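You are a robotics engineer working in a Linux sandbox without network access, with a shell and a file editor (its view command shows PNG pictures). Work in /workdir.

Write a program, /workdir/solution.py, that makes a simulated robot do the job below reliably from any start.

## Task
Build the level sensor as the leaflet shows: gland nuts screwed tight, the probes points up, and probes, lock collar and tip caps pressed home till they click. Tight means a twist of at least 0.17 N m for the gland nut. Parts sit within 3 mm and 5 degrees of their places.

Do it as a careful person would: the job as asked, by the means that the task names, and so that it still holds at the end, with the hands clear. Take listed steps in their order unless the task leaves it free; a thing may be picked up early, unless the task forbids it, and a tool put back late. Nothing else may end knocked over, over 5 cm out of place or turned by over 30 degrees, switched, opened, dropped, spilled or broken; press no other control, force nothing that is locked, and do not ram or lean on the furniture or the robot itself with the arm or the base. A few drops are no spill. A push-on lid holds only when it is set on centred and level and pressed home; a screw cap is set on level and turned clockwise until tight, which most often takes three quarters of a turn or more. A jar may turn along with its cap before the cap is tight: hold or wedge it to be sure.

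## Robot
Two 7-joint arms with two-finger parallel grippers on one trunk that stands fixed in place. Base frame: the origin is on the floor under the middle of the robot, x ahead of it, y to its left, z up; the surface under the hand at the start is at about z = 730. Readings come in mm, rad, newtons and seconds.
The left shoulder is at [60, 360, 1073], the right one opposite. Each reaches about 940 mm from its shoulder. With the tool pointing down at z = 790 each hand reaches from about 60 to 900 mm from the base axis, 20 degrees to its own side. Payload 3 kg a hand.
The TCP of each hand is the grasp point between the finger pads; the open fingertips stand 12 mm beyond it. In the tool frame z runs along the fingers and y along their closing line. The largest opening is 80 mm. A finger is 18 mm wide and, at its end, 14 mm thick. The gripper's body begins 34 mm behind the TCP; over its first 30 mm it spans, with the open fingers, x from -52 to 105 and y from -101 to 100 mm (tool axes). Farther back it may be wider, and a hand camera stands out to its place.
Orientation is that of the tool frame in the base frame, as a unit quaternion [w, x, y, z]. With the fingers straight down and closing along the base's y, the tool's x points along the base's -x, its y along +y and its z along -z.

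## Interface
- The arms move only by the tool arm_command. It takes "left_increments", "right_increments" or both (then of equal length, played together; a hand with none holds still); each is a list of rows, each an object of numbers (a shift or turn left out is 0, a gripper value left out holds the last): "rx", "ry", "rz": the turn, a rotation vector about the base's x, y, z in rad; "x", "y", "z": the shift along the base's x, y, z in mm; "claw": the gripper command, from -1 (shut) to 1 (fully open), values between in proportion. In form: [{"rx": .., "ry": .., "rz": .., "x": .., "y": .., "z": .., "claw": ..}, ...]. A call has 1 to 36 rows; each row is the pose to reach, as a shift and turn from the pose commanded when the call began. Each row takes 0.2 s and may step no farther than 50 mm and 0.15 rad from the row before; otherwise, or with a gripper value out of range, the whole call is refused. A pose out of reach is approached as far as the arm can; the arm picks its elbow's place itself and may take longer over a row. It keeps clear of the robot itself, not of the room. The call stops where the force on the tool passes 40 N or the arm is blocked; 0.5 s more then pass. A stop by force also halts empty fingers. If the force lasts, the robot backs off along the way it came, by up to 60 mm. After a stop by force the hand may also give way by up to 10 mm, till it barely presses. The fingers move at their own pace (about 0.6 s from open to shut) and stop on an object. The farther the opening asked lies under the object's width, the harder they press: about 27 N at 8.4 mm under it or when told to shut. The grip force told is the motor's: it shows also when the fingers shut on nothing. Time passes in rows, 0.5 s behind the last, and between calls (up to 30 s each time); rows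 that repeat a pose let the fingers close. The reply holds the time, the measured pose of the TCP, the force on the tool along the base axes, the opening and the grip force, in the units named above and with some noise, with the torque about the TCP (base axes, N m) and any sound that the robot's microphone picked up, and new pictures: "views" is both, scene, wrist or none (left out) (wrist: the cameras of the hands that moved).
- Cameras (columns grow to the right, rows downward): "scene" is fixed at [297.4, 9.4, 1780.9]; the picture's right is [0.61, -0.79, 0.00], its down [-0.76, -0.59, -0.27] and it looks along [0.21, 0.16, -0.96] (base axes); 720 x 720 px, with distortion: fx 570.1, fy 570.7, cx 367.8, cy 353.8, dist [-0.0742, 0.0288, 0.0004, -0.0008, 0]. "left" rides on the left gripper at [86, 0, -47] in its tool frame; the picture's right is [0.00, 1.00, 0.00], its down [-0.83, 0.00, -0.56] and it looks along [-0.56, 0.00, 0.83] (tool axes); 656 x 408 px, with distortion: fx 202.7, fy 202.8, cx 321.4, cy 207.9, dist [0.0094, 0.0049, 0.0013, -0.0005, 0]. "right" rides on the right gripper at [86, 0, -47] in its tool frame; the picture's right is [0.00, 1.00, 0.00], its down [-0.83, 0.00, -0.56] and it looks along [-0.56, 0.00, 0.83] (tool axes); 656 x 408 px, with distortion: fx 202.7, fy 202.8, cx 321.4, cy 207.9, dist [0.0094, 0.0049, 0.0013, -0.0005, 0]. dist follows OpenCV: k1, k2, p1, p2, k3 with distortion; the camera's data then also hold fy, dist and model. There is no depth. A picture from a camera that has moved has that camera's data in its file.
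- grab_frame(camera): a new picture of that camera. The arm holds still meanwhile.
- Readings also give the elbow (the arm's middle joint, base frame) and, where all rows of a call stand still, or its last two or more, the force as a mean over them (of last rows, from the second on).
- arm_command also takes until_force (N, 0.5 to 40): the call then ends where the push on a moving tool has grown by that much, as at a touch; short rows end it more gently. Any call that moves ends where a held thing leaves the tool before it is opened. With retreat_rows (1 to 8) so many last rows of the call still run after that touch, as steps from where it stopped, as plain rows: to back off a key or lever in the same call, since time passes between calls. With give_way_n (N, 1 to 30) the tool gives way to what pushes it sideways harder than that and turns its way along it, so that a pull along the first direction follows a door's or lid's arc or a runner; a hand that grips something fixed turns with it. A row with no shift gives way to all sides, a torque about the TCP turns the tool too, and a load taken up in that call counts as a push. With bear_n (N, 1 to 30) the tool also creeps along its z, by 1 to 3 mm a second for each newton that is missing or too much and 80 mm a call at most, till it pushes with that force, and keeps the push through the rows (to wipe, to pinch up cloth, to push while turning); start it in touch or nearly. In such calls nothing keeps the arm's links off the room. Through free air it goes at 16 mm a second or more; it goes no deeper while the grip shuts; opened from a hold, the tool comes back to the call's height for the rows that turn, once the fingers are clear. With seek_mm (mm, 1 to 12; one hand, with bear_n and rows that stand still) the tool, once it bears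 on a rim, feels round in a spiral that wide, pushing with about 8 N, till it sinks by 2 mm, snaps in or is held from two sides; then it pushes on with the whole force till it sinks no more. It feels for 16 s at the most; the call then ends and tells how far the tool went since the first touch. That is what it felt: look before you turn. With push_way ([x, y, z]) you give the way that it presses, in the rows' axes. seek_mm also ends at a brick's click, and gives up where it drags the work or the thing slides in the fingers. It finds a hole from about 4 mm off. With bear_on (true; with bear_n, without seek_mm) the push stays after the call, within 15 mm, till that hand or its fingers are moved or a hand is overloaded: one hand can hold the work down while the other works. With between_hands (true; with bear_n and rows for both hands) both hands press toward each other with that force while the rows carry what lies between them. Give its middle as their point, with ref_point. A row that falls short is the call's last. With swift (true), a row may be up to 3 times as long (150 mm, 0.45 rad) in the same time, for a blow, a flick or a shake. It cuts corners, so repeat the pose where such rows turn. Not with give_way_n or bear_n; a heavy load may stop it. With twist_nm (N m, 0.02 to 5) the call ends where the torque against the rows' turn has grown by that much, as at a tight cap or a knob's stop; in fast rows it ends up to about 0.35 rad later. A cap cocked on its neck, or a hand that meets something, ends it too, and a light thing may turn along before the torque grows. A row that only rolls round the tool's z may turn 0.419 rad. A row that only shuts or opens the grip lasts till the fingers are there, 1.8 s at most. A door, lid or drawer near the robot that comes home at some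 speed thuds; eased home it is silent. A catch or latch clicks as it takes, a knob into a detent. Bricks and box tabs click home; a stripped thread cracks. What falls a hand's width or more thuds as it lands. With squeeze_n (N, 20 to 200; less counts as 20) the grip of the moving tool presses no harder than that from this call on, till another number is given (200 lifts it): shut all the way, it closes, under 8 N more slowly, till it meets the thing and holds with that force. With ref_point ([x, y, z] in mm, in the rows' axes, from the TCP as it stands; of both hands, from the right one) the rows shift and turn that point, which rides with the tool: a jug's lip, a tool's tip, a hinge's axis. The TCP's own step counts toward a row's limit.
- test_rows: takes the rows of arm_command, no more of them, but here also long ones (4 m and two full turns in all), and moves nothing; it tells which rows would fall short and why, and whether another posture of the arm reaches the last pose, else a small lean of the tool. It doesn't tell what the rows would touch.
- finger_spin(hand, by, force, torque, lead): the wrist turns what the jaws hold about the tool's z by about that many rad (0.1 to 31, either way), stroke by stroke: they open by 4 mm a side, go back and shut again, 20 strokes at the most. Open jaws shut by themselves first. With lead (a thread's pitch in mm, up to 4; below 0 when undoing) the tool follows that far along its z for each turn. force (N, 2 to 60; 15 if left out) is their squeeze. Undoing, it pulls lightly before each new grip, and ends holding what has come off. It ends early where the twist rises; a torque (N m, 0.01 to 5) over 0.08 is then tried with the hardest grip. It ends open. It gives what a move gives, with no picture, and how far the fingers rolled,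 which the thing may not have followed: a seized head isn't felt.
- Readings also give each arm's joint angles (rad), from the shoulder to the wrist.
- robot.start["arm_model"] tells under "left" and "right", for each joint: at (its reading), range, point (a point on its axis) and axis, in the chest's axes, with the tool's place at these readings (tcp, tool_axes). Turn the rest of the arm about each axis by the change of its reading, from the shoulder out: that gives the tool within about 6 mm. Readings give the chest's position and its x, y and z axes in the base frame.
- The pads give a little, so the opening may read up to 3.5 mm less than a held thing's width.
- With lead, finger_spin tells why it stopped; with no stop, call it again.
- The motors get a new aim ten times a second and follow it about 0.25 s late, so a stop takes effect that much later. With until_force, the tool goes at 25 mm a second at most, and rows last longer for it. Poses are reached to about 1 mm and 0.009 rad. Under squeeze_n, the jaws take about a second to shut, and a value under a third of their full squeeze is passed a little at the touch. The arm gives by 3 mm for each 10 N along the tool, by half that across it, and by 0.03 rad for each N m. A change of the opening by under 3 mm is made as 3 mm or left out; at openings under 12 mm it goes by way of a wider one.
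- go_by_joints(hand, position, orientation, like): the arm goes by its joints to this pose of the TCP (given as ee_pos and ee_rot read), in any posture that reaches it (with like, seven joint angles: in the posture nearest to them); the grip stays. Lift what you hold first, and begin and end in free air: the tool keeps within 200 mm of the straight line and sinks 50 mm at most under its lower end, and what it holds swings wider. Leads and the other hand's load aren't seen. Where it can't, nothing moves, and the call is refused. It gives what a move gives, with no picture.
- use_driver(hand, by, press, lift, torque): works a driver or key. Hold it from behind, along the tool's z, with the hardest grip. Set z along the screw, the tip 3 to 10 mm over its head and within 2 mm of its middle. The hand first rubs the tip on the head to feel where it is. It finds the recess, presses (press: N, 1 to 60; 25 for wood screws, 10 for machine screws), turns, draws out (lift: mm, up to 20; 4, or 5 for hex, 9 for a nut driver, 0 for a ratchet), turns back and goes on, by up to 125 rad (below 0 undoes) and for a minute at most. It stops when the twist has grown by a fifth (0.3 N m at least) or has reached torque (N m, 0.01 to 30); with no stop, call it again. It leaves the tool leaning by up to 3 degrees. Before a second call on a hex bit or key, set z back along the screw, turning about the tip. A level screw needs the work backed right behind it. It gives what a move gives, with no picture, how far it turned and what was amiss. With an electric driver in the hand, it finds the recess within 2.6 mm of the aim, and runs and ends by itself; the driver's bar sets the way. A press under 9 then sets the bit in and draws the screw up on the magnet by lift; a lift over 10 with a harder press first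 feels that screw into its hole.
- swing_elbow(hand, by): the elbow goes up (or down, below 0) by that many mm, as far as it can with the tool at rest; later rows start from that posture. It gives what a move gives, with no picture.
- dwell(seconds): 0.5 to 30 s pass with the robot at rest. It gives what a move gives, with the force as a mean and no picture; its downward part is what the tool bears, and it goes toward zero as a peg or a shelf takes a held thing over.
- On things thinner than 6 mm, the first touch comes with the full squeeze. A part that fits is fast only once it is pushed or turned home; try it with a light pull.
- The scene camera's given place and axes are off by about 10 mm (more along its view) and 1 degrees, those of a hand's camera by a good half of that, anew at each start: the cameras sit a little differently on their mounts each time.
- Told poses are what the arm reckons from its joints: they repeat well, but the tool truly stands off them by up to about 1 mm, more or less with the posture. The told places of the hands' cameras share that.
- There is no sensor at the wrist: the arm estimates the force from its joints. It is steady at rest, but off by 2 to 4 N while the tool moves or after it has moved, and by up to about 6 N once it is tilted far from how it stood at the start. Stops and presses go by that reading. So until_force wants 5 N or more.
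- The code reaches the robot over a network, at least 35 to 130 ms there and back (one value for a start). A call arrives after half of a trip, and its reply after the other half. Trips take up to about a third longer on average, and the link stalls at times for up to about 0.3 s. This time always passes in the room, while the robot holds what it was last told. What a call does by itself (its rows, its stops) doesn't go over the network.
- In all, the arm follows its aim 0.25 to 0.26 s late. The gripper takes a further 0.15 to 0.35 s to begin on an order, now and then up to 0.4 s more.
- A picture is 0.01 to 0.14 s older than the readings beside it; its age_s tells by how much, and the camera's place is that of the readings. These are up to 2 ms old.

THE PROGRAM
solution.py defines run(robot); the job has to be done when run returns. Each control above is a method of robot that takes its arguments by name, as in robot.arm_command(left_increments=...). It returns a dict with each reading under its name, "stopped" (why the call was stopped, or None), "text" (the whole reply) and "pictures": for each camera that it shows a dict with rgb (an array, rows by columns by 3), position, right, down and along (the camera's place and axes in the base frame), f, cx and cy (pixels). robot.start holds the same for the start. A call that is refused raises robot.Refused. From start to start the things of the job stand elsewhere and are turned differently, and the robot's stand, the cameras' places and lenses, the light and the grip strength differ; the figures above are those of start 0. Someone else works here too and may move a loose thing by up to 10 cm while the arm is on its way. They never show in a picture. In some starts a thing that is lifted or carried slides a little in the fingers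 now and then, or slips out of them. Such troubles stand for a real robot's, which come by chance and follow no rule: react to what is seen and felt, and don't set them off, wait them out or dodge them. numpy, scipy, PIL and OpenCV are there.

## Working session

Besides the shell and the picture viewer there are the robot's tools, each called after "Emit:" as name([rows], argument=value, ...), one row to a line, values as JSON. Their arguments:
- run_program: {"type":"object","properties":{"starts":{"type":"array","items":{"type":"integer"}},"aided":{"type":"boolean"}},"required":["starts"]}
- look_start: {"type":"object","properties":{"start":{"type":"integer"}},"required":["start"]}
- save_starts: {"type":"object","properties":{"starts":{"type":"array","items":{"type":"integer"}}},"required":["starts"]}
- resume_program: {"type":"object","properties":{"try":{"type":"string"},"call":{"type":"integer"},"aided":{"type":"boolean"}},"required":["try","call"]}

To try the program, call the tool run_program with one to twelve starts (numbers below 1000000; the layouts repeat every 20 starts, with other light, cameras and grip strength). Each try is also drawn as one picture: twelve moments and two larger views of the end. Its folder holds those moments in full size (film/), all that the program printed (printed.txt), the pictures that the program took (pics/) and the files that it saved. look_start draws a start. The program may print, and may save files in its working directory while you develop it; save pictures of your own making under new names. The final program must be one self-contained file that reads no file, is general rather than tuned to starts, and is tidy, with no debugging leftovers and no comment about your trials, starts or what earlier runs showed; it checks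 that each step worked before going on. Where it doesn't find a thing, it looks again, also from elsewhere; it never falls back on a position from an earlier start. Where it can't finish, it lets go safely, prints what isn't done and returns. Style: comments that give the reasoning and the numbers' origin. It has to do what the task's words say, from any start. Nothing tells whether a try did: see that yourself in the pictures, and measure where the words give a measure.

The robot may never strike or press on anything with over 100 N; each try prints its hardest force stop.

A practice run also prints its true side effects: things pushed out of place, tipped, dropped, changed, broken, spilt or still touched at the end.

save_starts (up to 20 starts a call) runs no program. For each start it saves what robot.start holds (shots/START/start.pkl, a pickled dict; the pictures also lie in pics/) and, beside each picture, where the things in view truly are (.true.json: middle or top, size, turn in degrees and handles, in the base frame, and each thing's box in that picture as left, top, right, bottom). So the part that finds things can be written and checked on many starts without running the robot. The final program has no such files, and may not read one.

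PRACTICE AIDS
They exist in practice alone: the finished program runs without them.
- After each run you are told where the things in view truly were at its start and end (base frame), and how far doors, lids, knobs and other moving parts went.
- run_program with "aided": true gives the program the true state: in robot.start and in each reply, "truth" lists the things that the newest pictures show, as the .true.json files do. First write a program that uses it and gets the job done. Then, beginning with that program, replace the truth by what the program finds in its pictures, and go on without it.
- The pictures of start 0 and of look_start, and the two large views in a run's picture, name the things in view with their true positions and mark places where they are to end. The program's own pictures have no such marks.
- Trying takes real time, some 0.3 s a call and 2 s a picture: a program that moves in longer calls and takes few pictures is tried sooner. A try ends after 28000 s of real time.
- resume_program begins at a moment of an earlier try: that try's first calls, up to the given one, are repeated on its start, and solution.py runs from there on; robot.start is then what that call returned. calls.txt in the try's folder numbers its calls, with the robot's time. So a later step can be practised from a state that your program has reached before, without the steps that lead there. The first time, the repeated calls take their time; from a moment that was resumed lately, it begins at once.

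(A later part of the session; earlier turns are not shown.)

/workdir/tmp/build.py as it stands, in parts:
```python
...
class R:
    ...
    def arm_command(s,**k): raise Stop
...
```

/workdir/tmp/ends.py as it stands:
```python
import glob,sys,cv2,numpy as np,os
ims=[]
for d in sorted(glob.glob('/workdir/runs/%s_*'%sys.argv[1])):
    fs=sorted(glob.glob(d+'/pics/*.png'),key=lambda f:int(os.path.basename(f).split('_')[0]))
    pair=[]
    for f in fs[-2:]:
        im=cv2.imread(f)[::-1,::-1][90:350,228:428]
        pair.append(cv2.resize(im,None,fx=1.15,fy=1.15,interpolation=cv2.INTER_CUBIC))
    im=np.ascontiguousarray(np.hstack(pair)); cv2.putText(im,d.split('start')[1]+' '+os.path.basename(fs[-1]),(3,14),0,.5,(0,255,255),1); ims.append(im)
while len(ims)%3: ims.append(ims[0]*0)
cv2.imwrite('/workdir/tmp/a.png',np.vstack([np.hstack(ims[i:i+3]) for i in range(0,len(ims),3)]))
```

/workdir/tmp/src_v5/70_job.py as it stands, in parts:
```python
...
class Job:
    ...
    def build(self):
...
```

```bash
cd /workdir && python tmp/ends.py 029 && cat src/65_work.py
```

```text
# ---------------------------------------------------------------------------
# The work: the head and all that is threaded onto it.
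# ---------------------------------------------------------------------------

class Work:
    def __init__(self, link, scene, head):
        self.link, self.scene, self.head = link, scene, head
        self.built = {}      # seat: part, whether it is home or not
        self.fast = set()    # the seats where the twist has risen or a click has been heard
        self.done = set()
        self.doubted = []    # the click fits to press again, because one of them was heard to come loose
        self.pops = 0        # as many as have been accounted for

    @property
    def parts(self):
        return [self.head, *self.built.values()]

    @property
    def clicked(self):
        return [seat for seat in SEATS if seat.fastening == 'click' and seat in self.fast]

    @property
    def loose(self):
        return self.link.snaps - self.link.pops < len(self.clicked)

    def next_seat(self):
        if not self.loose:
            self.doubted = []
        elif self.link.pops > self.pops:   # the newest is the likeliest; a cap passes the push on to its probe
            capped = [seat.stud for seat in self.clicked if seat.shape is CAP]
            self.doubted = [seat for seat in self.clicked[::-1] if not (seat.shape is PROBE and seat.stud in capped)]
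        self.pops = self.link.pops
        return next(iter(self.doubted + [seat for seat in SEATS if seat not in self.done]), None)

    def move(self, pose):
        change = pose @ inverse(self.head.pose)
        for part in self.built.values():
            part.pose = change @ part.pose
        self.head.pose = pose

    def fit_from(self, pose, views):
        self.move(pose)
        return self.scene.fit(self.head, views, (3, 3, 0, 0, 0, 2))

    def track(self, views):
        """Tell whether the head is about where it was. One view is enough for that, but it takes two to measure it."""
        was = self.head.pose
        fit = self.fit_from(was, views)
        if len(views) == 1:
            return fit.score > 0.6 * SEEN
        if fit.score < 0.55 or apart(fit.part.foot, was[:3, 3]) > 3:   # it may have caught the long sides alone
            fit = max((self.fit_from(fit.part.pose @ frame((x, 0, 0)), views) for x in (0, -12, 12, -24, 24)),
                      key=lambda fit: fit.score)
        self.move(fit.part.pose if fit.score > SEEN else was)
        return fit.score > SEEN

    def find_again(self, hand):
        """Look for the head after someone has moved it, from so high up that no probe can be met."""
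        scene, middle = self.scene, self.head.middle
        views = hand.look_round(middle, 4, 260, self.parts, best_slant=25)
        spots = scene.spots(HEAD, middle, 160, views, 2, self.parts)
        fits = [scene.best(guesses, views, self.parts) for guesses in spots]
        found, score = max(fits, key=lambda fit: fit.score, default=(None, 0))
        if score > 0.25:   # the plate hides much of it
            yaw = bearing(self.head.pose[:, 0])
            self.move(frame((*found.foot[:2], TABLE), yaw + wrap(bearing(found.pose[:, 0]) - yaw, 180)))
        raise Mishap('the sensor head was not where it had been')

    def mouth(self, seat):
        """The pose of a part as its foot meets the work."""
        return self.head.pose @ frame((seat.stud * PITCH, 0, seat.mouth))

    def home(self, seat):
        return self.head.pose @ frame((seat.stud * PITCH, 0, seat.foot))

    def is_in(self, part, seat):
        """Whether a part has gone a good way into its seat."""
        return (apart(part.foot, self.mouth(seat)[:3, 3]) < 5 and tilt_of(part.pose) < 12
                and -4 < part.foot[2] - TABLE - seat.foot < 0.75 * (seat.mouth - seat.foot))

    def is_home(self, part, seat):
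        fast = seat.fastening == 'lay' or seat in self.fast and seat not in self.doubted
        return fast and part.foot[2] - TABLE - seat.foot < 2.5 and tilt_of(part.pose) < 4

    def found_in(self, seat, views):
        """The part that the pictures show in a seat, home or not."""
        scene, mouth, expected = self.scene, self.mouth(seat), self.built.pop(seat, None)
        spare = [part for part in scene.astray + scene.parts if part.shape is seat.shape and part not in self.parts]
        part = expected or min(spare, key=lambda part: apart(part.foot, mouth[:3, 3]))
        if part is not expected and part in scene.parts and apart(part.foot, mouth[:3, 3]) > 20:
            return None
        guesses = [Part(seat.shape, frame(UP * (z - seat.mouth)) @ mouth)
                   for z in spread(seat.foot, (seat.foot + 3 * seat.mouth) / 4, 8)[:5]]
        masks = scene.masks(guesses[0], views, [part])
        fits = [scene.fit(guess, views, (1, 1, 2, 1, 1, 1), masks, reaches=(4, 3, 2, 2)) for guess in guesses]
        fit = max(fits, key=lambda fit: fit.score + 0.08 * (fit is fits[0]))
        if fit.score > 0.7 * SEEN and self.is_in(fit.part, seat):
            scene.regain(part, fit.part.pose)
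            self.built[seat] = part
            return part
        if expected in scene.parts:
            scene.lose(expected)
        return None
```

```bash
cd /workdir && cat src/50_hand.py
```

```text
# ---------------------------------------------------------------------------
# The hands.
# ---------------------------------------------------------------------------

class Mishap(Exception):
    """Something went wrong that another go may put right."""

    weight = 1   # how many goes it counts for


class NoWay(Mishap):
    """None of the ways to do something is clear and in reach."""


class NotFound(Mishap):
    """A thing is nowhere on the table."""

    weight = 6


class Link:
    """The robot, its newest readings, and how often a click fit was heard to take or to come loose."""

    def __init__(self, robot):
        self.robot, self.reading, self.snaps, self.pops = robot, robot.start, 0, 0

    def call(self, control, **arguments):
        try:
            self.reading = getattr(self.robot, control)(**arguments)
        except self.robot.Refused as refusal:
            raise Mishap(f'the robot refused a move: {refusal}') from None
        heard = str(self.reading.get('heard', ''))
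        self.snaps, self.pops = self.snaps + heard.count('snap'), self.pops + heard.count('pop')
        return self.reading['stopped']


# One way to do something: the stance to go to, one that has to be in reach from
# there, the opening to arrive with and the width that the fingers will shut on.
Choice = namedtuple('Choice', 'cost stance then gap width', defaults=(None, None, None))


class Hand:
    WIDE = 80.
    SPAN = 712.   # from the shoulder to the wrist; the stretched arm makes 719

    def __init__(self, link, scene, side):
        self.link, self.scene, self.side = link, scene, side
        self.leftward = 1 if side == 'left' else -1
        self.shoulder = np.array(link.reading['chest position']) + (60, 360 * self.leftward, 0)
        # Each hand waits high over its own end of the table.
        self.rest, self.other_rest = (np.array([330., 90 + y * self.leftward, 1100.]) for y in (470, -470))
        self.easy_joints = list(link.reading[side + '_joint angles'])
        self.lens = Lens(link.reading['pictures'][side])
        self.margin = 30.   # until the camera is calibrated, things may stand 15 mm off
        self.load = self.grip = self.load_width = None   # the part in the fingers and its pose in tool axes
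        self.offers = 0                                  # how often it has been brought to its seat in this grip

    @property
    def tool(self):
        w, *xyz = self.link.reading[self.side + '_ee_rot']
        return pose_of(self.link.reading[self.side + '_ee_pos'], Rotation.from_quat([*xyz, w]).as_matrix())

    @property
    def gap(self):
        return self.link.reading[self.side + '_finger_gap']

    @property
    def push(self):
        return self.link.reading[self.side + '_ft_force'][2]

    @property
    def stance(self):
        return self.wound(Stance.of(self.tool))

    @property
    def load_points(self):
        return carry(self.grip, self.load.shape.skin) if self.load else ()

    def twist(self, stance):
        """How far the last joint is from the middle of its range, which runs 164 degrees each way."""
        return wrap(stance.yaw - bearing(stance.place - self.shoulder) + 45 * self.leftward)

    def wound(self, stance):
        """The same pose, with the whole turns of its yaw as the wrist has them."""
        return stance._replace(yaw=bearing(stance.place - self.shoulder) - 45 * self.leftward + self.twist(stance))

    def posture(self, stance):
        """With the elbow up: the wrist's place from the shoulder, the axis that it rolls about and the one that it
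        bends about. It is 207 mm behind the TCP and 88 mm aside; upper arm and forearm are 327 and 393 mm long."""
        along = stance.pose[:3, 2]
        behind = stance.place - 207 * along - self.shoulder
        aside = outward = unit(behind - (behind @ along) * along)
        for _ in range(2):
            wrist = behind - 88 * aside
            span = np.linalg.norm(wrist)
            dip = np.arccos(wrist[2] / span) + np.arccos(np.clip((span ** 2 + 393 ** 2 - 327 ** 2) / 786 / span, -1, 1))
            forearm = frame(yaw=bearing(wrist), tilt=np.degrees(dip) + 12)[:3, 2]   # the elbow is set off by 12 degrees
            aside = unit(forearm - (forearm @ along) * along) * np.sign(forearm @ outward)
        return wrist, forearm, np.cross(aside, along)

    def forearm_points(self, stance):
        """The wrist is a drum 110 mm thick; the forearm comes to it on the side toward the other arm."""
        wrist, forearm, hinge = self.posture(stance)
        axes = np.array([forearm, np.cross(hinge, forearm), -self.leftward * hinge])
        return self.shoulder + wrist + FOREARM @ axes

    def strain(self, stance):
        """A cost for stances near the limits of the arm, the other arm or the room."""
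        wrist, forearm, _ = self.posture(stance)
        pose, span, twist = stance.pose, np.linalg.norm(wrist), abs(self.twist(stance))
        crowding = 260 - apart(stance.place - 207 * pose[:3, 2], self.other_rest)   # the other hand bars the way up
        if not (200 < span < self.SPAN and twist <= 150 and crowding < 80
                and self.scene.within_room(carry(pose, HAND_CORNERS))):
            return np.inf
        # The wrist bends only one way from straight: down and toward the robot.
        bend = np.cross(forearm, pose[:3, 2]) @ heading(bearing(wrist) + 90)
        return (0.5 * max(span - self.SPAN + 25, 0) + 0.02 * twist + 0.2 * max(twist - 120, 0)
                + 100 * max(0.1 - bend, 0) + max(crowding, 0))

    def rows(self, path):
        start, last, rows = self.tool, np.zeros(3), []
        for stance in path:
            turn = Rotation.from_matrix(stance.pose[:3, :3] @ start[:3, :3].T).as_rotvec()
            if np.linalg.norm(turn - last) > np.pi:   # past half a turn, the vector would jump
                turn *= 1 - 2 * np.pi / np.linalg.norm(turn)
            last = turn
            rows.append(dict(zip(('x', 'y', 'z', 'rx', 'ry', 'rz'), [*(stance.place - start[:3, 3]), *turn])))
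        return rows

    def send(self, rows, **options):
        """Play rows. With until_force, tells whether they ended at a touch; any other stop is a mishap."""
        rows = [{name: float(value) for name, value in row.items()} for row in rows]
        stopped = self.link.call('arm_command', **{self.side + '_increments': rows}, **options)
        upset = stopped and 'until_force' not in options
        if self.load:
            self.load.pose = self.tool @ self.grip
            if upset:
                self.link.call('dwell', seconds=1.5)   # for the fingers to close, if they are empty
            if not self.shut_on(self.load_width):
                lost, self.load = self.load, None
                self.scene.lose(lost)
                raise Mishap(f'the {lost.shape.name} slipped out of the fingers')
        if upset:
            raise Mishap(f'the {self.side} arm was stopped: {stopped}')
        return bool(stopped)

    def shut_on(self, width):
        return abs(self.gap + 0.5 - width) < 2   # the pads give by about 0.5 mm

    def claw(self, gap):
        """Drive the fingers; tells whether they were left to finish. A stop by force halts them."""
        return not self.link.call('arm_command', **{self.side + '_increments': [{'claw': float(gap / 40 - 1)}]})

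    def open(self, gap):
        gap = min(gap, self.WIDE)
        if abs(self.gap - gap) > 1.5 and not any(self.claw(gap) for _ in range(3)):
            raise Mishap(f'the {self.side} fingers are blocked')

    def take(self, part, width):
        if not (self.claw(0) and self.shut_on(width)):
            self.open(max(self.gap, width) + 8)
            raise Mishap(f'the fingers did not shut on the {part.shape.name}')
        grip = inverse(self.tool) @ part.pose
        if part.shape is not HEAD and abs(grip[1, 2]) < 0.5:   # flat pads centre a thing and turn it parallel
            grip = frame((grip[0, 3], 0, grip[2, 3]), tilt=np.degrees(np.arctan2(grip[0, 2], grip[2, 2])))
        self.load, self.grip, self.load_width, self.offers = part, grip, width, 0
        part.pose = self.tool @ grip

    def regrip(self, pose):
        """Take note that the load sits otherwise in the fingers."""
        self.load.pose, self.grip = pose, inverse(self.tool) @ pose

    def release(self):
        self.load = None
        self.open(self.load_width + 9)

    def follow(self, *stances, pace=40.):
        """Go through these stances, `pace` mm to a row; tells whether the arm got there."""
        path = path_through([self.stance, *map(self.wound, stances)], pace, 7)
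        for first in range(0, len(path), 35):
            stretch = path[first:first + 35]
            rows = self.rows(stretch)
            self.send(rows + rows[-1:])
            short = inverse(self.tool) @ stretch[-1].pose
            if np.linalg.norm(short[:3, 3]) > 8 or Rotation.from_matrix(short[:3, :3]).magnitude() > 0.06:
                return False
        return True

    def move(self, stance, pace):
        if not self.follow(stance, pace=pace):
            raise NoWay(f'the {self.side} arm fell short')

    def settle(self, miss):
        """Shift till miss() is nought. The arm falls short of a small step, so it may take some goes."""
        for _ in range(3):
            if np.linalg.norm(miss()) > 0.3:
                self.send([dict(zip('xyz', miss()))] * 2)

    def rise(self, by):
        if by > 0.1:
            self.send([{'z': z} for z in spread(0, by, 15)[1:]])

    def lower(self, by, force, pace=4.):
        """Go straight down till the push has grown by `force`; tells whether it did."""
        return by > 0.1 and self.send([{'z': -z} for z in spread(0, by, max(pace, by / 35))[1:]], until_force=force)

    def route(self, goal, gap, room):
        """The way across from over the start to over the goal, no higher than the things on it call for.
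        A load is kept low, so that it hasn't far to fall, but over any small part that may have strayed."""
        start, goal = self.stance, self.wound(goal)
        inner = [start, goal]
        if abs(goal.yaw - start.yaw) > 20:   # a hand that leans far can't swing round, nor one near a wall
            inner = [end._replace(lean=np.clip(end.lean, -35, 35)) for end in inner]
            if not all(self.scene.within_room(carry(step.pose, HAND_CORNERS)) for step in path_through(inner, 30, 10)):
                inner = [end._replace(place=np.r_[np.clip(end.place[:2], *self.scene.table + ((0, 220), (-220, -220))),
                                                  end.place[2]]) for end in inner]
        corners = [end.raised(-end.place[2]) for end in (start, *inner, goal)]
        steps, load = [corners[0], *path_through(corners, 12, 4)], self.load_points
        # A load may slide down in the fingers by 9 mm, a probe by 25.
        over = 8 if not self.load else 35 if self.load.shape is PROBE else 18
        needs = np.array([room.lift(step, [gap], load) + over for step in steps])
        needs[0] = room.lift(steps[0], [self.gap, (self.gap + gap) / 2, gap], load) + over
        ends = np.maximum([start.place[2], goal.place[2]], needs[[0, -1]])
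        if self.load:
            needs[[0, -1]] = ends
            needs = np.maximum(needs, [TABLE + 32 - carry(step.pose, load)[:, 2].min() for step in steps])
            away = np.abs(np.subtract.outer(*[np.arange(len(steps))] * 2))
            heights = (needs - 18 * np.maximum(away - 2, 0)).max(1)   # it climbs steeply, and is up two steps early
        else:
            heights = np.linspace(*np.maximum(ends, needs.max()), len(steps))
        return [step.raised(height) for step, height in zip(steps, heights)]

    def reaches(self, way, ends):
        path = [way[0], *path_through(way, 90, 20)[-33:], *map(self.wound, ends)]
        rows = [{name: float(value) for name, value in row.items()} for row in self.rows(path)]
        return 'fall short' not in self.link.robot.test_rows(**{self.side + '_increments': rows})['text']

    def travel(self, choices, untangled=False):
        """Go by the cheapest of the choices that the arm can follow through, and return it."""
        room, failed = Clearance(self.scene, self.margin, [self.load], self), []
        for choice in sorted((each for each in choices if each.cost < np.inf), key=lambda each: each.cost):
            goal, gap = choice.stance, choice.gap or self.gap
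            if len(failed) > 20 or any(np.abs(goal.pose - other.pose)[:3, :3].max() < 0.1
                                       and apart(goal.place, other.place) < 30 for other in failed):
                continue
            way = self.route(goal, gap, room)
            if self.reaches(way, [goal, choice.then or goal]):
                self.rise(way[0].place[2] - self.stance.place[2])
                self.open(gap)
                if self.follow(*way[1:], pace=25 if self.load else 40) and self.descend(goal, room):
                    return choice
            failed.append(goal)
        if failed and not untangled:
            self.untangle()
            return self.travel(choices, untangled=True)
        raise NoWay(f'the {self.side} arm found no way to where it has to go')

    def descend(self, goal, room):
        """Go down so slowly that a hit would stay under 100 N, and in stages if the forearm
        has little room. Tells whether the arm got there."""
        cramped = room.widest.depth_of(self.forearm_points(goal)) > -12
        for stance in path_through([self.stance, self.wound(goal)], 60 if cramped else 1e3, 90):
            self.raise_elbow(30 if cramped else 120)
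            if self.stance.place[2] > stance.place[2] + 1.5 and not self.follow(stance, pace=14):
                return False
        return True

    def raise_elbow(self, allowed):
        """Left to itself the elbow drifts sideways, where the wall and the tall parts are."""
        aside = heading(bearing(carry(self.tool, (0, 0, -207)) - self.shoulder) + 90)
        if abs((self.link.reading[self.side + '_elbow'] - self.shoulder) @ aside) > allowed:
            with suppress(Mishap):
                self.link.call('swing_elbow', hand=self.side, by=250)

    def unwind(self):
        """Roll the wrist back to the middle of its range."""
        roll = self.leftward * (self.link.reading[self.side + '_joint angles'][6] + np.pi / 4)
        if abs(roll) > 0.2:
            self.send([dict(zip(('rx', 'ry', 'rz'), angle * self.tool[:3, 2])) for angle in spread(0, roll, 0.14)[1:]])

    def untangle(self):
        """Get back to a posture like the first. The move may sag by 50 mm, and the leaflet is 265 mm high."""
        height = TABLE + 340 + (self.load.shape.size if self.load else 0) / 2
        self.rise(height - self.stance.place[2])
        self.unwind()
        if self.stance.place[2] > height - 20:
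            self.link.call('go_by_joints', hand=self.side, position=[*map(float, self.rest[:2]), float(height + 30)],
                           orientation=[0, 0, 1, 0], like=self.easy_joints)

    def park(self):
        if apart(self.stance.place, self.rest) > 20:
            self.travel([Choice(abs(yaw), Stance(self.rest, yaw)) for yaw in (0, -45, 45)])

    def look(self):
        picture = self.link.robot.grab_frame(camera=self.side)['pictures'][self.side]
        return View(picture, self.lens, self.tool, self.gap)

    def look_round(self, target, count, rise=25., without=(), best_slant=30.):
        """Pictures of a place from different sides, as near as the surroundings allow. `rise` is the
        least height of the TCP over it. A slant of 30 degrees shows top and side, in the picture's middle."""
        gap, load = self.gap if self.load else self.WIDE, self.load_points
        room = Clearance(self.scene, self.margin, [self.load], self)
        blocking, choices = self.scene.relief(2, [self.load, *without]), []
        for yaw, ahead, lean in itertools.product(range(0, 360, 15), (130, 70, 25, -20, -70), (0, -25, 35)):
            stance = Stance(target + heading(yaw) * ahead + UP * rise, yaw, lean)   # leaning, the hand reaches further
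            stance = self.wound(stance.raised(max(room.lift(stance, [gap], load) + 9, 0)))
            sight = carry(stance.pose, (86, 0, -47)) - target
            slant = np.degrees(np.arctan2(-sight @ heading(yaw), sight[2]))
            hidden = blocking.depth_of(target + np.linspace(0.15, 1, 60)[:, None] * sight) > 0
            if -5 < slant + lean < 72:   # the picture's height
                cost = 0.3 * np.linalg.norm(sight) + abs(slant - best_slant) + 80 * hidden + 70 * bool(lean)
                choices.append(Choice(cost + self.strain(stance), stance, gap=gap))

        views, yaws = [], []
        for _ in range(count):
            def further_cost(yaw):
                alike = sum(max(75 - abs(wrap(yaw - used)), 0) for used in yaws)
                return 1.5 * alike + 0.1 * abs(yaw - self.stance.yaw)
            chosen = self.travel([each._replace(cost=each.cost + further_cost(each.stance.yaw)) for each in choices])
            yaws.append(chosen.stance.yaw)
            views.append(self.look())
        return views
```

View /workdir/tmp/a.png

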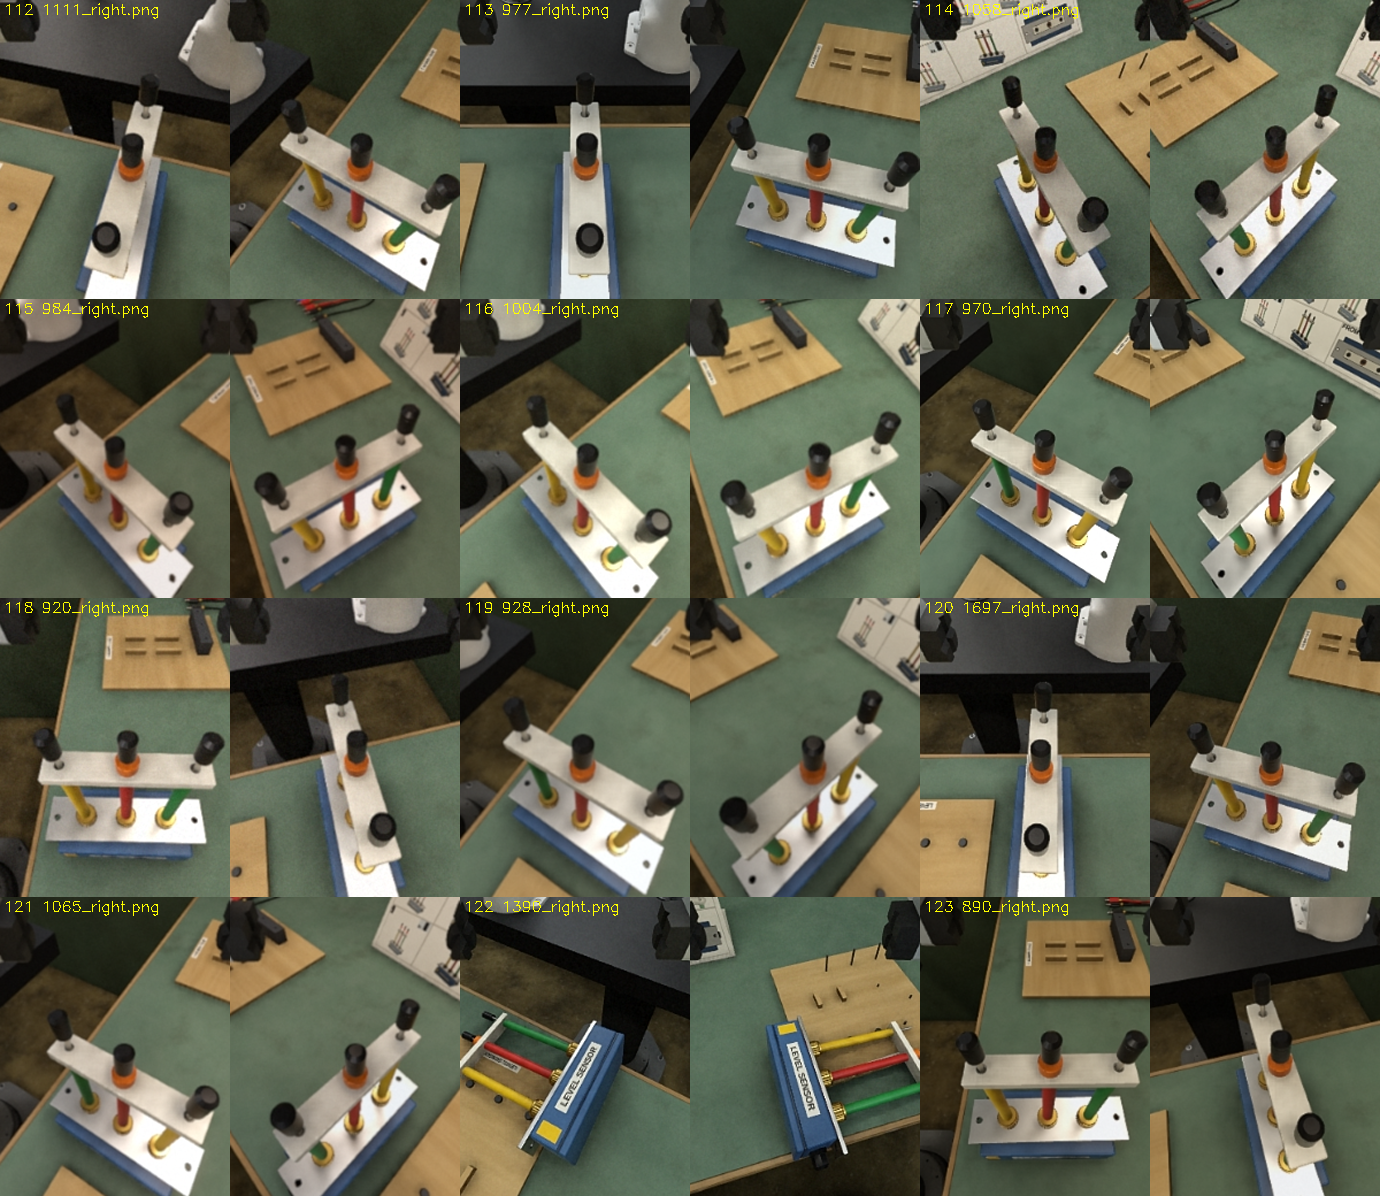

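```bash
cd /workdir && ls runs/029_start122 && cat runs/029_start122/printed.txt | head -40 && wc -l runs/029_start122/calls.txt && sed -n '880,1060p' runs/029_start122/calls.txt | cut -c1-220
```

```text
calls.txt
film
film.png
pics
printed.txt
solution.py
Trying again: the gland nut is not where it was.
Trying again: the green sleeve slipped out of the fingers.
Trying again: the spacer bar slipped out of the fingers.
Trying again: the tip cap in the middle did not click.
Trying again: the right arm was stopped: stopped in row 6 (right hand): the force on the tool passed its limit at 43 N (the readings are from after the stop); the commanded pose is now the measured one.
Trying again: the tip cap slipped out of the fingers.
Trying again: the sensor head was not where it had been.
Trying again: the sensor head was not where it had been.
Trying again: the sensor head was not where it had been.
Trying again: the sensor head was not where it had been.
Trying again: the sensor head was not where it had been.
Trying again: the sensor head was not where it had been.
Trying again: the sensor head was not where it had been.
Trying again: the sensor head was not where it had been.
Trying again: the sensor head was not where it had been.
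Trying again: the sensor head was not where it had been.
Trying again: the sensor head was not where it had been.
Trying again: the sensor head was not where it had been.
Trying again: the sensor head was not where it had been.
Trying again: the sensor head was not where it had been.
Trying again: the sensor head was not where it had been.
Trying again: the sensor head was not where it had been.
Trying again: the sensor head was not where it had been.
Not done: tip cap in the middle; tip cap on the outer stud.
1332 runs/029_start122/calls.txt
880 1466.5 s grab_frame
881 1466.7 s test_rows
882 1469.6 s arm_command
883 1469.7 s grab_frame
884 1470.5 s test_rows
885 1472.0 s arm_command
886 1474.0 s arm_command
887 1474.0 s grab_frame
888 1475.0 s arm_command
889 1476.7 s arm_command
890 1477.9 s arm_command
891 1478.0 s test_rows
892 1479.0 s arm_command
893 1483.9 s arm_command
894 1484.8 s arm_command
895 1484.9 s grab_frame
896 1485.9 s arm_command
897 1486.9 s arm_command
898 1487.8 s arm_command
899 1488.8 s arm_command
900 1491.5 s arm_command
901 1492.7 s arm_command
902 1496.0 s arm_command
903 1497.0 s arm_command
904 1497.3 s test_rows
905 1498.5 s arm_command
906 1499.8 s arm_command
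907 1500.9 s arm_command
908 1501.0 s grab_frame
909 1501.1 s test_rows
910 1504.0 s arm_command
911 1504.1 s grab_frame
912 1504.5 s test_rows
913 1506.7 s arm_command
914 1510.4 s arm_command
915 1510.5 s grab_frame
916 1510.5 s test_rows
917 1513.5 s arm_command
918 1513.5 s grab_frame
919 1513.6 s test_rows
920 1516.5 s arm_command
921 1516.6 s grab_frame
922 1518.3 s test_rows
923 1519.9 s arm_command
924 1523.6 s arm_command
925 1523.6 s grab_frame
926 1524.6 s arm_command
927 1525.5 s arm_command
928 1526.5 s arm_command
929 1528.2 s arm_command
930 1529.4 s arm_command
931 1529.5 s test_rows
932 1530.4 s arm_command
933 1534.3 s arm_command
934 1535.3 s arm_command
935 1535.3 s grab_frame
936 1536.3 s arm_command
937 1537.3 s arm_command
938 1538.2 s arm_command
939 1539.1 s arm_command
940 1541.5 s arm_command
941 1544.6 s arm_command
942 1545.7 s arm_command
943 1546.0 s test_rows
944 1546.9 s arm_command
945 1548.0 s arm_command
946 1550.4 s arm_command
947 1550.4 s grab_frame
948 1550.5 s test_rows
949 1553.5 s arm_command
950 1553.5 s grab_frame
951 1553.8 s test_rows
952 1556.1 s arm_command
953 1559.9 s arm_command
954 1559.9 s grab_frame
955 1560.0 s test_rows
956 1562.9 s arm_command
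957 1563.0 s grab_frame
958 1563.0 s test_rows
959 1566.0 s arm_command
960 1566.0 s grab_frame
961 1568.8 s test_rows
962 1569.6 s arm_command
963 1571.3 s arm_command
964 1575.5 s arm_command
965 1576.4 s arm_command
966 1576.4 s grab_frame
967 1577.4 s arm_command
968 1578.3 s arm_command
969 1579.3 s arm_command
970 1581.0 s arm_command
971 1582.2 s arm_command
972 1582.3 s test_rows
973 1583.4 s arm_command
974 1588.4 s arm_command
975 1589.3 s arm_command
976 1589.3 s grab_frame
977 1590.3 s arm_command
978 1591.3 s arm_command
979 1592.2 s arm_command
980 1593.2 s arm_command
981 1595.5 s arm_command
982 1596.2 s arm_command
983 1598.6 s arm_command
984 1601.2 s arm_command
985 1603.8 s arm_command
986 1604.7 s arm_command
987 1605.1 s test_rows
988 1606.0 s arm_command
989 1607.7 s arm_command
990 1609.7 s dwell
991 1610.2 s test_rows
992 1613.9 s arm_command
993 1616.0 s dwell
994 1616.0 s test_rows
995 1617.4 s arm_command
996 1621.5 s arm_command
997 1621.6 s grab_frame
998 1621.7 s test_rows
999 1623.0 s arm_command
1000 1623.1 s grab_frame
1001 1623.4 s test_rows
1002 1624.8 s arm_command
1003 1625.2 s test_rows
1004 1627.3 s arm_command
1005 1627.3 s grab_frame
1006 1627.5 s test_rows
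1007 1630.4 s arm_command
1008 1630.4 s grab_frame
1009 1630.5 s test_rows
1010 1633.5 s arm_command
1011 1633.5 s grab_frame
1012 1633.7 s test_rows
1013 1641.0 s arm_command
1014 1641.1 s grab_frame
1015 1643.2 s test_rows
1016 1644.9 s arm_command
1017 1645.0 s grab_frame
1018 1645.1 s test_rows
1019 1648.0 s arm_command
1020 1648.1 s grab_frame
1021 1648.2 s test_rows
1022 1651.1 s arm_command
1023 1651.2 s grab_frame
1024 1651.9 s test_rows
1025 1655.5 s arm_command
1026 1658.0 s arm_command
1027 1658.0 s grab_frame
1028 1658.2 s test_rows
1029 1661.1 s arm_command
1030 1661.2 s grab_frame
1031 1661.7 s test_rows
1032 1662.8 s arm_command
1033 1662.9 s grab_frame
1034 1663.0 s test_rows
1035 1666.0 s arm_command
1036 1666.0 s grab_frame
1037 1666.1 s test_rows
1038 1669.1 s arm_command
1039 1669.1 s grab_frame
1040 1669.3 s test_rows
1041 1676.6 s arm_command
1042 1676.6 s grab_frame
1043 1677.5 s test_rows
1044 1679.3 s arm_command
1045 1679.3 s grab_frame
1046 1679.4 s test_rows
1047 1682.4 s arm_command
1048 1682.4 s grab_frame
1049 1683.0 s test_rows
1050 1684.1 s arm_command
1051 1684.2 s grab_frame
1052 1684.3 s test_rows
1053 1687.2 s arm_command
1054 1687.3 s grab_frame
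1055 1687.4 s test_rows
1056 1690.3 s arm_command
1057 1690.4 s grab_frame
1058 1690.5 s test_rows
1059 1697.9 s arm_command
1060 1697.9 s grab_frame
```

```bash
cd /workdir && cat tmp/devtail.py && cat tmp/build.py && cat runs/029_start120/printed.txt | head -60
```

```text
# ======== DEV ========
import pickle as _pk, time as _tm, traceback as _tb, random as _rd
np.set_printoptions(suppress=True, precision=1, linewidth=200)
_LOG = open('log.txt', 'w'); _ST = dict(n=0, pic=0, job=None, truth=[], drop=None, drops={})
def _log(*a):
    j = _ST['job']
    print('%6.1f #%d' % (j.link.reading['time_s'] if j else 0, _ST['n']), *a, file=_LOG, flush=True)
def _P(p): return '%s %s t%.0f' % (p.shape.name, p.middle, tilt_of(p.pose))
def _T(p):
    key = p.shape.name.split()[-1]
    c = [t for t in _ST['truth'] if key in t['name']]
    if not c: return ''
    t = min(c, key=lambda t: np.linalg.norm(p.middle - t['centre']))
    return 'err %s truetilt %s' % (p.middle - t['centre'], t['tilt'])
class _Robot:
    def __init__(s, r): s._r = r; s.start = r.start; s.Refused = r.Refused
    def __getattr__(s, name):
        def f(**k):
            _ST['n'] += 1
            j = _ST['job']; h = k.get('hand') or ('left' if 'left_increments' in k else 'right')
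            if name == 'arm_command' and _ST['drop'] is not None and j.hand.load and 'until_force' not in k:
                rows = k[h + '_increments']
                if not any('claw' in r for r in rows):
                    if _DROP.get('near'):
                        d = [apart(j.hand.load.middle + [r.get(a, 0) for a in 'xyz'], j.work.head.foot) for r in rows]
                        _ST['drop'] = next((i for i, x in enumerate(d) if x < _ST['radius']), 999)
                    if _ST['drop'] < len(rows):
                        i = _ST['drop']; rows = rows[:i] + [dict(r, claw=min((j.hand.gap + 8) / 40 - 1, 1)) for r in (rows + rows[-1:] * 3)[i:i + 3]]
                        getattr(s._r, name)(**{h + '_increments': rows[:36]}); _ST['n'] += 1; _ST['drop'] = None
                        r = dict(getattr(s._r, name)(**{h + '_increments': [{'claw': -1.}]}), stopped='INJECTED: the held thing left the tool')
                        _log('    INJECTED DROP', j.hand.load.shape.name, r[h + '_ee_pos']); return r
                    _ST['drop'] -= len(rows)
            r = getattr(s._r, name)(**k)
            if name == 'grab_frame': _ST['truth'] = r.get('truth') or []
            elif name == 'test_rows':
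                if 'fall short' in r['text']: _log('   test:', r['text'][:170])
            elif r['stopped'] or r.get('heard') or name in ('finger_spin', 'swing_elbow'):
                _log('   ', name, np.round(k.get('until_force', 0)), r[h + '_ee_pos'], r[h + '_ft_force'], r[h + '_finger_gap'], str(r['stopped']).replace('the force on the tool changed by as much as was asked', 'TOUCH#').split('#')[0][:150], r.get('heard', ''), r.get('fingers rolled', ''))
            return r
        return f
def _wrap(cls, name, after=None, before=None):
    old = getattr(cls, name)
    def new(self, *a, **k):
        if before: before(self, *a, **k)
        try: r = old(self, *a, **k)
        except Mishap as m:
            if not getattr(m, 'told', 0): m.told = 1; _log('MISHAP in', name, m)
            raise
        if after: after(self, r, *a, **k)
        return r
    setattr(cls, name, new)
def _look(self):
    r = self.link.robot.grab_frame(camera=self.side); p = r['pictures'][self.side]; _ST['pic'] += 1
    j = _ST['job']
    _pk.dump(dict(picture=dict(p, rgb=cv2.imencode('.png', p['rgb'])[1]), tool=self.tool, gap=self.gap, side=self.side, gain=self.lens.gain, mount=self.lens.mount, truth=r.get('truth'), table=j.scene.table,
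                  parts=[(q.shape.name, q.pose) for q in j.scene.boards + j.scene.parts], load=self.load and (self.load.shape.name, self.load.pose)), open('v%03d.pkl' % _ST['pic'], 'wb'))
    s = self.stance; _log('  look v%03d' % _ST['pic'], self.side, s.place, '%.0f %.0f' % (s.yaw, s.lean), 'q', np.array(self.link.reading[self.side + '_joint angles']))
    return View(p, self.lens, self.tool, self.gap)
Hand.look = _look
_wrap(Crew, 'survey', lambda s, r: _log('SURVEY', [h.lens.mount for h in s.hands], s.scene.table.ravel(), *['\n     ' + _P(p) for p in s.scene.parts if p.shape.small or p.shape in (HEAD, LEAFLET)], 'astray', len(s.scene.astray)))
_wrap(Job, 'build_in', lambda s, r, seat: r and _log('DONE', seat), lambda s, seat: _log('==', seat, 'go', s.goes, 'DOUBTED' * (seat in s.work.doubted)))
_wrap(Job, 'site_head', None, lambda s: _log('== site', s.goes))
_wrap(Scene, 'best', lambda s, r, *a, **k: _log('  best %.2f' % r.score, _P(r.part), _T(r.part)))
_wrap(Work, 'track', lambda s, r, v: _log('  track', r, s.head.foot, '%.1f' % bearing(s.head.pose[:, 0])))
_wrap(Work, 'found_in', lambda s, r, seat, v: _log('  found_in', r and (carry(inverse(s.head.pose), r.foot) - (seat.stud * PITCH, 0, seat.foot), 't%.1f' % tilt_of(r.pose), _T(r)), 'clicks', s.link.snaps, s.link.pops))
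def _after_take(s, r, p, w):
    _log('  take', _P(p), s.side, 'gap', s.gap, 'stance', s.stance.place, '%.0f %.0f %.0f' % s.stance[1:], 'grip', s.grip[:3, 3], 'up %.0f' % upright_lean(s.grip))
    key = p.shape.name.split()[-1]; n = _ST['drops'].get(key, 0)
    _ST['drop'] = None
    if p not in _ST['job'].work.built.values() and n < _MOST and _ST['rd'].random() < _DROP.get(key, _DROP.get('*', 0)):
        _ST['drop'] = _ST['rd'].randrange(1, 26); _ST['drops'][key] = n + 1; _ST['radius'] = _ST['rd'].uniform(50, 150)
_wrap(Hand, 'take', _after_take)
def _before_regard(s, v): _ST['grip'] = s.hand.grip; _ST['fits'] = []
def _after_regard(s, r, v):
    f = _ST.pop('fits'); n = (len(f) - 1) // 3
    _log('  regard steady %.2f z %.2f free %.2f' % (f[0].score, max([x.score for x in f[1:1 + min(n, 9)]] + [0]), max([x.score for x in f[1 + min(n, 9):]] + [0])), 'dfoot', s.hand.grip[:3, 3] - _ST['grip'][:3, 3], 'dlean %.1f' % (upright_lean(s.hand.grip) - upright_lean(_ST['grip'])), _T(s.hand.load))
_wrap(Job, 'regard', _after_regard, _before_regard)
_bie = by_its_ends
def by_its_ends(p, *a):
    r = _bie(p, *a); _log('  ends %.2f' % r.score, _P(r.part), _T(r.part), 'flip' * int(r.part.axis @ p.axis < 0)); return r
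def _after_fit(s, r, part, views, *a, **k):
    if 'fits' in _ST: _ST['fits'].append(r)
    else:
        who = [f.name for f in _tb.extract_stack(limit=4)[:2]]
        if who[1] in ('pick', 'track', 'find_leaflet', 'find_point'): _log('    fit(%s) %.2f' % (who[1], r.score), part.shape.name, 'd', r.part.middle - part.middle, 'axis %.0f' % bearing(r.part.axis) if who[1] == 'find_point' else '')
_wrap(Scene, 'fit', _after_fit)
for _c, _ns in ((Job, ('pick', 'offer', 'set_down', 'lay', 'click', 'screw', 'make_room', 'push')), (Crew, ('search',)), (Work, ('find_again',))):
    for _n in _ns: _wrap(_c, _n, None, (lambda n: lambda s, *a, **k: _log(' ', n, *[_P(x) for x in a if isinstance(x, Part)], k or ''))(_n))
_wrap(Job, 'plan_grips', lambda s, r, hand, part, *a: _log('  plan', hand.side, part.shape.name, len(r), '%.0f' % least(r)))
for _n in ('plan_slides', 'plan_shoves'): _wrap(Job, _n, (lambda n: lambda s, r, hand, part: _log(' ', n, hand.side, len(r), '%.0f' % least(r)))(_n))
_wrap(Job, 'push', lambda s, r, *a, **k: _log('  went', r))
_wrap(Hand, 'untangle', None, lambda s: _log('  UNTANGLE', s.side))
_wrap(Hand, 'follow', lambda s, r, *a, **k: r or _log('  FELL SHORT', s.stance.place, a[-1].place))
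_wrap(Hand, 'release', lambda s, r: _log('  release', s.stance.place, '%.0f %.0f' % s.stance[1:3]))
_init = Job.__init__
def _new_init(s, r): _init(s, r); _ST['job'] = s
Job.__init__ = _new_init
_SH = [HEAD, GASKET, PLATE, SPACER, NUT, PROBE, COLLAR, CAP, LEAFLET, ROD_BOARD, SLEEVE_BOARD, *SLEEVES.values()]
_CL = [Part, Scene, Tabletop, Chart, Seat]
def _ids(j): return _SH + _CL + j.crew.hands
def _save(s, seat):
    if s.goes or seat in s.work.doubted: return
    ids = _ids(s)
    class PK(_pk.Pickler):
        def persistent_id(_, o):
            for i, x in enumerate(ids):
                if o is x: return i
    w = {k: v for k, v in s.work.__dict__.items() if k not in ('link', 'scene')}
    PK(open('state%02d.pkl' % _ALL.index(seat), 'wb')).dump(dict(scene=s.scene.__dict__, work=w, top={k: v for k, v in s.crew.tabletop.__dict__.items() if k in ('bare', 'corners')}, sounds=(s.link.snaps, s.link.pops), side=s.hand.side,
        hands=[(h.lens.gain, h.lens.mount, h.easy_joints) for h in s.crew.hands], t=s.link.reading['time_s'], n=_ST['n']))
    _log('STATE', _ALL.index(seat))
_wrap(Job, 'build_in', None, _save)
_ALL = SEATS[:]
def _restore(robot, f):
    robot.start = dict(robot.start, pictures={h: robot.grab_frame(camera=h)['pictures'][h] for h in ('left', 'right')})
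    def stock(s):
        ids = _ids(s)
        class UP_(_pk.Unpickler):
            def persistent_load(_, i): return ids[i]
        st = UP_(open(f, 'rb')).load()
        s.scene.__dict__.update(st['scene']); s.work = Work(s.link, s.scene, None); s.work.__dict__.update(st['work']); s.link.snaps, s.link.pops = st['sounds']
        s.crew.tabletop = t = Tabletop.__new__(Tabletop); t.__dict__.update(st['top']); t.scene, t.chart = s.scene, Chart((600, 250), 800, 5); t.cells = np.dstack([t.chart.xy, np.zeros(t.chart.xy.shape[:2])])
        for h, (g, m, q) in zip(s.crew.hands, st['hands']): h.lens.gain, h.lens.mount, h.easy_joints, h.margin = g, m, q, 12.
        s.crew.hand = s.crew.hands[st['side'] == 'right']
        return True
    Job.take_stock, Job.site_head = stock, lambda s: True
_run = run
def run(robot):
    global SEATS
    _ST['rd'] = _rd.Random(int(abs(robot.start['pictures']['scene']['rgb'].astype(float).sum())) + _SEED)
    robot = _Robot(robot)
    if _STATE: _restore(robot, _STATE)
    SEATS = SEATS[:_LIMIT]
    try: _run(robot)
    except Exception:
        _log(_tb.format_exc()); raise
    _log('END')
# build.py [limit [drop-dict [most [statefile]]]]
import glob,sys
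s=''.join(open(f).read() for f in sorted(glob.glob('/workdir/src/*.py')))
a=sys.argv[1:]+[None]*4
if a[0]: s+=open('/workdir/tmp/devtail.py').read()+'_LIMIT = %s\n_DROP = %s\n_MOST = %s\n_STATE = %r\n_SEED = 0\n'%(a[0],a[1] or '{}',a[2] or 1,a[3])
open('/workdir/solution.py','w').write(s); compile(s,'s','exec'); print(len(s.split('\n')),'lines')
# smoke test: import, and run as far as the first picture
import os,pickle,runpy,tempfile
os.chdir(tempfile.mkdtemp())
class Stop(BaseException): pass
class R:
    class Refused(Exception): pass
    start=pickle.load(open('/workdir/shots/0/start.pkl','rb'))
    def test_rows(s,**k): return {'text':''}
    def arm_command(s,**k): raise Stop
    grab_frame=arm_command
try: runpy.run_path('/workdir/solution.py')['run'](R())
except Stop: print('smoke ok')
Trying again: the left arm was stopped: stopped in row 2 (left hand): the force on the tool passed its limit at 46 N (the readings are from after the stop); the commanded pose is now the measured one.
Trying again: the gland nut slipped out of the fingers.
Trying again: the probe slipped out of the fingers.
Trying again: the probe was hard to get at.
Trying again: the probe slipped out of the fingers.
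Trying again: the probe was hard to get at.
Trying again: the probe was hard to get at.
Trying again: the fingers did not shut on the probe.
Trying again: the probe was hard to get at.
Trying again: the fingers did not shut on the probe.
Trying again: the tip cap slipped out of the fingers.
The level sensor is built.
```

```bash
cd /workdir
cat > solution.py <<'E'
import numpy as np
def show(tag, r):
    print(tag, 'pos', r['right_ee_pos'], 'rot', r['right_ee_rot'], 'F', r['right_ft_force'], 'T', r['right_torque'], 'gap', r['right_finger_gap'], str(r['stopped'])[:70], r.get('heard', ''))
def truth(robot):
    for cam in ('right', 'scene'):
        r = robot.grab_frame(camera=cam)
        for t in r.get('truth') or []:
            if any(k in t['name'] for k in ('cap', 'probe', 'collar', 'head', 'spacer')):
                print('   ', cam, t['name'], t.get('centre'), t.get('tilt'))
def run(robot):
    show('start', robot.start)
    truth(robot)
    for i in range(8):
        r = robot.arm_command(right_increments=[{'z': 2.}, {'z': 4.}])
        show('up', r)
        if i in (3, 7): truth(robot)
E
```

```text
(no output)
```

Emit:
resume_program(try="029_start122", call=985, aided=true)

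```text
start 122: the program ran to its end; ended at 1612 s after 14 calls; force stops 0; side effects: lp tip1 is still touched; picture: runs/030_start122/film.png
truly, at the start (base frame, mm): sensor head middle [574.0, 221.0, 762.0], turned 107.0 degrees; flange gasket middle [493.0, 565.0, 753.0], turned -90.0 degrees; mounting plate middle [565.0, 565.0, 753.0], turned -90.0 degrees; yellow sleeve middle [645.0, -90.0, 800.0], turned -90.0 degrees; red sleeve middle [645.0, -145.0, 800.0], turned -90.0 degrees; green sleeve middle [645.0, -35.0, 800.0], turned -90.0 degrees; spacer bar middle [575.0, -15.0, 755.0], turned -90.0 degrees; gland nut middle [657.0, 35.0, 748.0], turned 75.0 degrees; ground probe middle [639.0, 650.0, 842.0], turned -90.0 degrees; tip cap middle [527.0, -119.0, 745.0], turned -25.0 degrees; gland nut middle [491.0, 16.0, 748.0], turned -109.0 degrees; ground probe middle [639.0, 600.0, 842.0], turned -90.0 degrees; tip cap middle [521.0, -188.0, 740.0], turned -84.0 degrees; gland nut middle [700.0, -146.0, 742.0], turned 94.0 degrees; ground probe middle [639.0, 550.0, 842.0], turned -90.0 degrees; tip cap middle [465.0, -65.0, 745.0], turned 7.0 degrees
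truly, at the end (base frame, mm): sensor head middle [457.0, 181.0, 762.0], turned 179.0 degrees; flange gasket middle [466.0, 181.0, 776.0], turned 0.0 degrees; mounting plate middle [467.0, 181.0, 781.0], turned 0.0 degrees; yellow sleeve middle [512.0, 180.0, 862.0], turned -34.0 degrees; red sleeve middle [466.0, 180.0, 862.0], turned -50.0 degrees; green sleeve middle [420.0, 180.0, 862.0], turned -136.0 degrees; spacer bar middle [466.0, 180.0, 928.0], turned 0.0 degrees; gland nut middle [466.0, 181.0, 792.0], turned -148.0 degrees; ground probe middle [512.0, 180.0, 866.0], turned -150.0 degrees; tip cap middle [467.0, 178.0, 981.0], turned -97.0 degrees; gland nut middle [420.0, 181.0, 792.0], turned -125.0 degrees; ground probe middle [466.0, 180.0, 883.0], turned -148.0 degrees; tip cap middle [520.0, -189.0, 740.0], turned -90.0 degrees; gland nut middle [512.0, 180.0, 792.0], turned -146.0 degrees; ground probe middle [420.0, 181.0, 866.0], turned -165.0 degrees; tip cap middle [420.0, 180.0, 960.0], turned -42.0 degrees
] 127
    scene ground probe [420.0, 181.0, 865.0] 0
    scene tip cap [420.0, 181.0, 960.0] 0
up pos [467.5, 175.1, 968.1] rot [-0.334, 0.668, -0.507, -0.43] F [-0.1, 6.3, 22.4] T [-0.52, 0.0, 0.32] gap 10.5 None 
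up pos [467.4, 174.7, 968.1] rot [-0.331, 0.668, -0.51, -0.429] F [0.8, 5.6, 12.3] T [-0.5, 0.01, 0.29] gap 10.5 None 
up pos [467.6, 173.7, 968.1] rot [-0.329, 0.668, -0.511, -0.428] F [1.0, 4.8, 4.6] T [-0.51, 0.01, 0.3] gap 10.5 None 
up pos [467.2, 172.9, 968.7] rot [-0.329, 0.668, -0.512, -0.428] F [1.6, 3.4, -5.1] T [-0.64, 0.01, 0.33] gap 10.5 None 
    right sensor head [457.0, 181.0, 762.0] 1
    right spacer bar [466.0, 179.0, 928.0] 1
    right ground probe [512.0, 179.0, 866.0] 1
    right tip cap [466.0, 177.0, 963.0] 11
    right ground probe [466.0, 180.0, 866.0] 1
    right tip cap [520.0, -189.0, 740.0] 127
    right ground probe [420.0, 180.0, 866.0] 1
    right tip cap [420.0, 179.0, 960.0] 1
    scene sensor head [457.0, 181.0, 762.0] 1
    scene spacer bar [466.0, 179.0, 928.0] 1
    scene ground probe [512.0, 179.0, 866.0] 1
    scene tip cap [466.0, 177.0, 963.0] 11
    scene ground probe [466.0, 180.0, 866.0] 1
    scene tip cap [520.0, -189.0, 740.0] 127
    scene ground probe [420.0, 180.0, 866.0] 1
    scene tip cap [420.0, 179.0, 960.0] 1
up pos [467.4, 173.7, 976.7] rot [-0.33, 0.668, -0.51, -0.429] F [-0.6, 3.5, 2.7] T [-0.38, -0.1, 0.17] gap 10.5 None pop
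up pos [467.4, 173.3, 979.4] rot [-0.33, 0.668, -0.511, -0.429] F [0.9, 2.4, -0.2] T [-0.26, -0.08, 0.16] gap 10.5 None 
up pos [467.2, 173.2, 983.1] rot [-0.33, 0.668, -0.511, -0.429] F [1.8, 3.3, 0.5] T [-0.4, -0.06, 0.16] gap 10.5 None 
up pos [467.5, 173.8, 987.0] rot [-0.33, 0.668, -0.51, -0.43] F [1.5, 3.3, 0.2] T [-0.41, 0.0, 0.26] gap 10.5 None 
    right sensor head [457.0, 181.0, 762.0] 0
    right spacer bar [466.0, 180.0, 927.0] 0
    right ground probe [512.0, 180.0, 866.0] 0
    right tip cap [467.0, 178.0, 981.0] 12
    right ground probe [466.0, 180.0, 883.0] 1
    right tip cap [520.0, -189.0, 740.0] 127
    right ground probe [420.0, 181.0, 866.0] 0
    right tip cap [420.0, 180.0, 960.0] 0
    scene sensor head [457.0, 181.0, 762.0] 0
    scene spacer bar [466.0, 180.0, 928.0] 0
    scene ground probe [512.0, 180.0, 866.0] 0
    scene tip cap [467.0, 178.0, 981.0] 12
    scene ground probe [466.0, 180.0, 883.0] 1
    scene tip cap [520.0, -189.0, 740.0] 127
    scene ground probe [420.0, 181.0, 866.0] 0
    scene tip cap [420.0, 180.0, 960.0] 0
```

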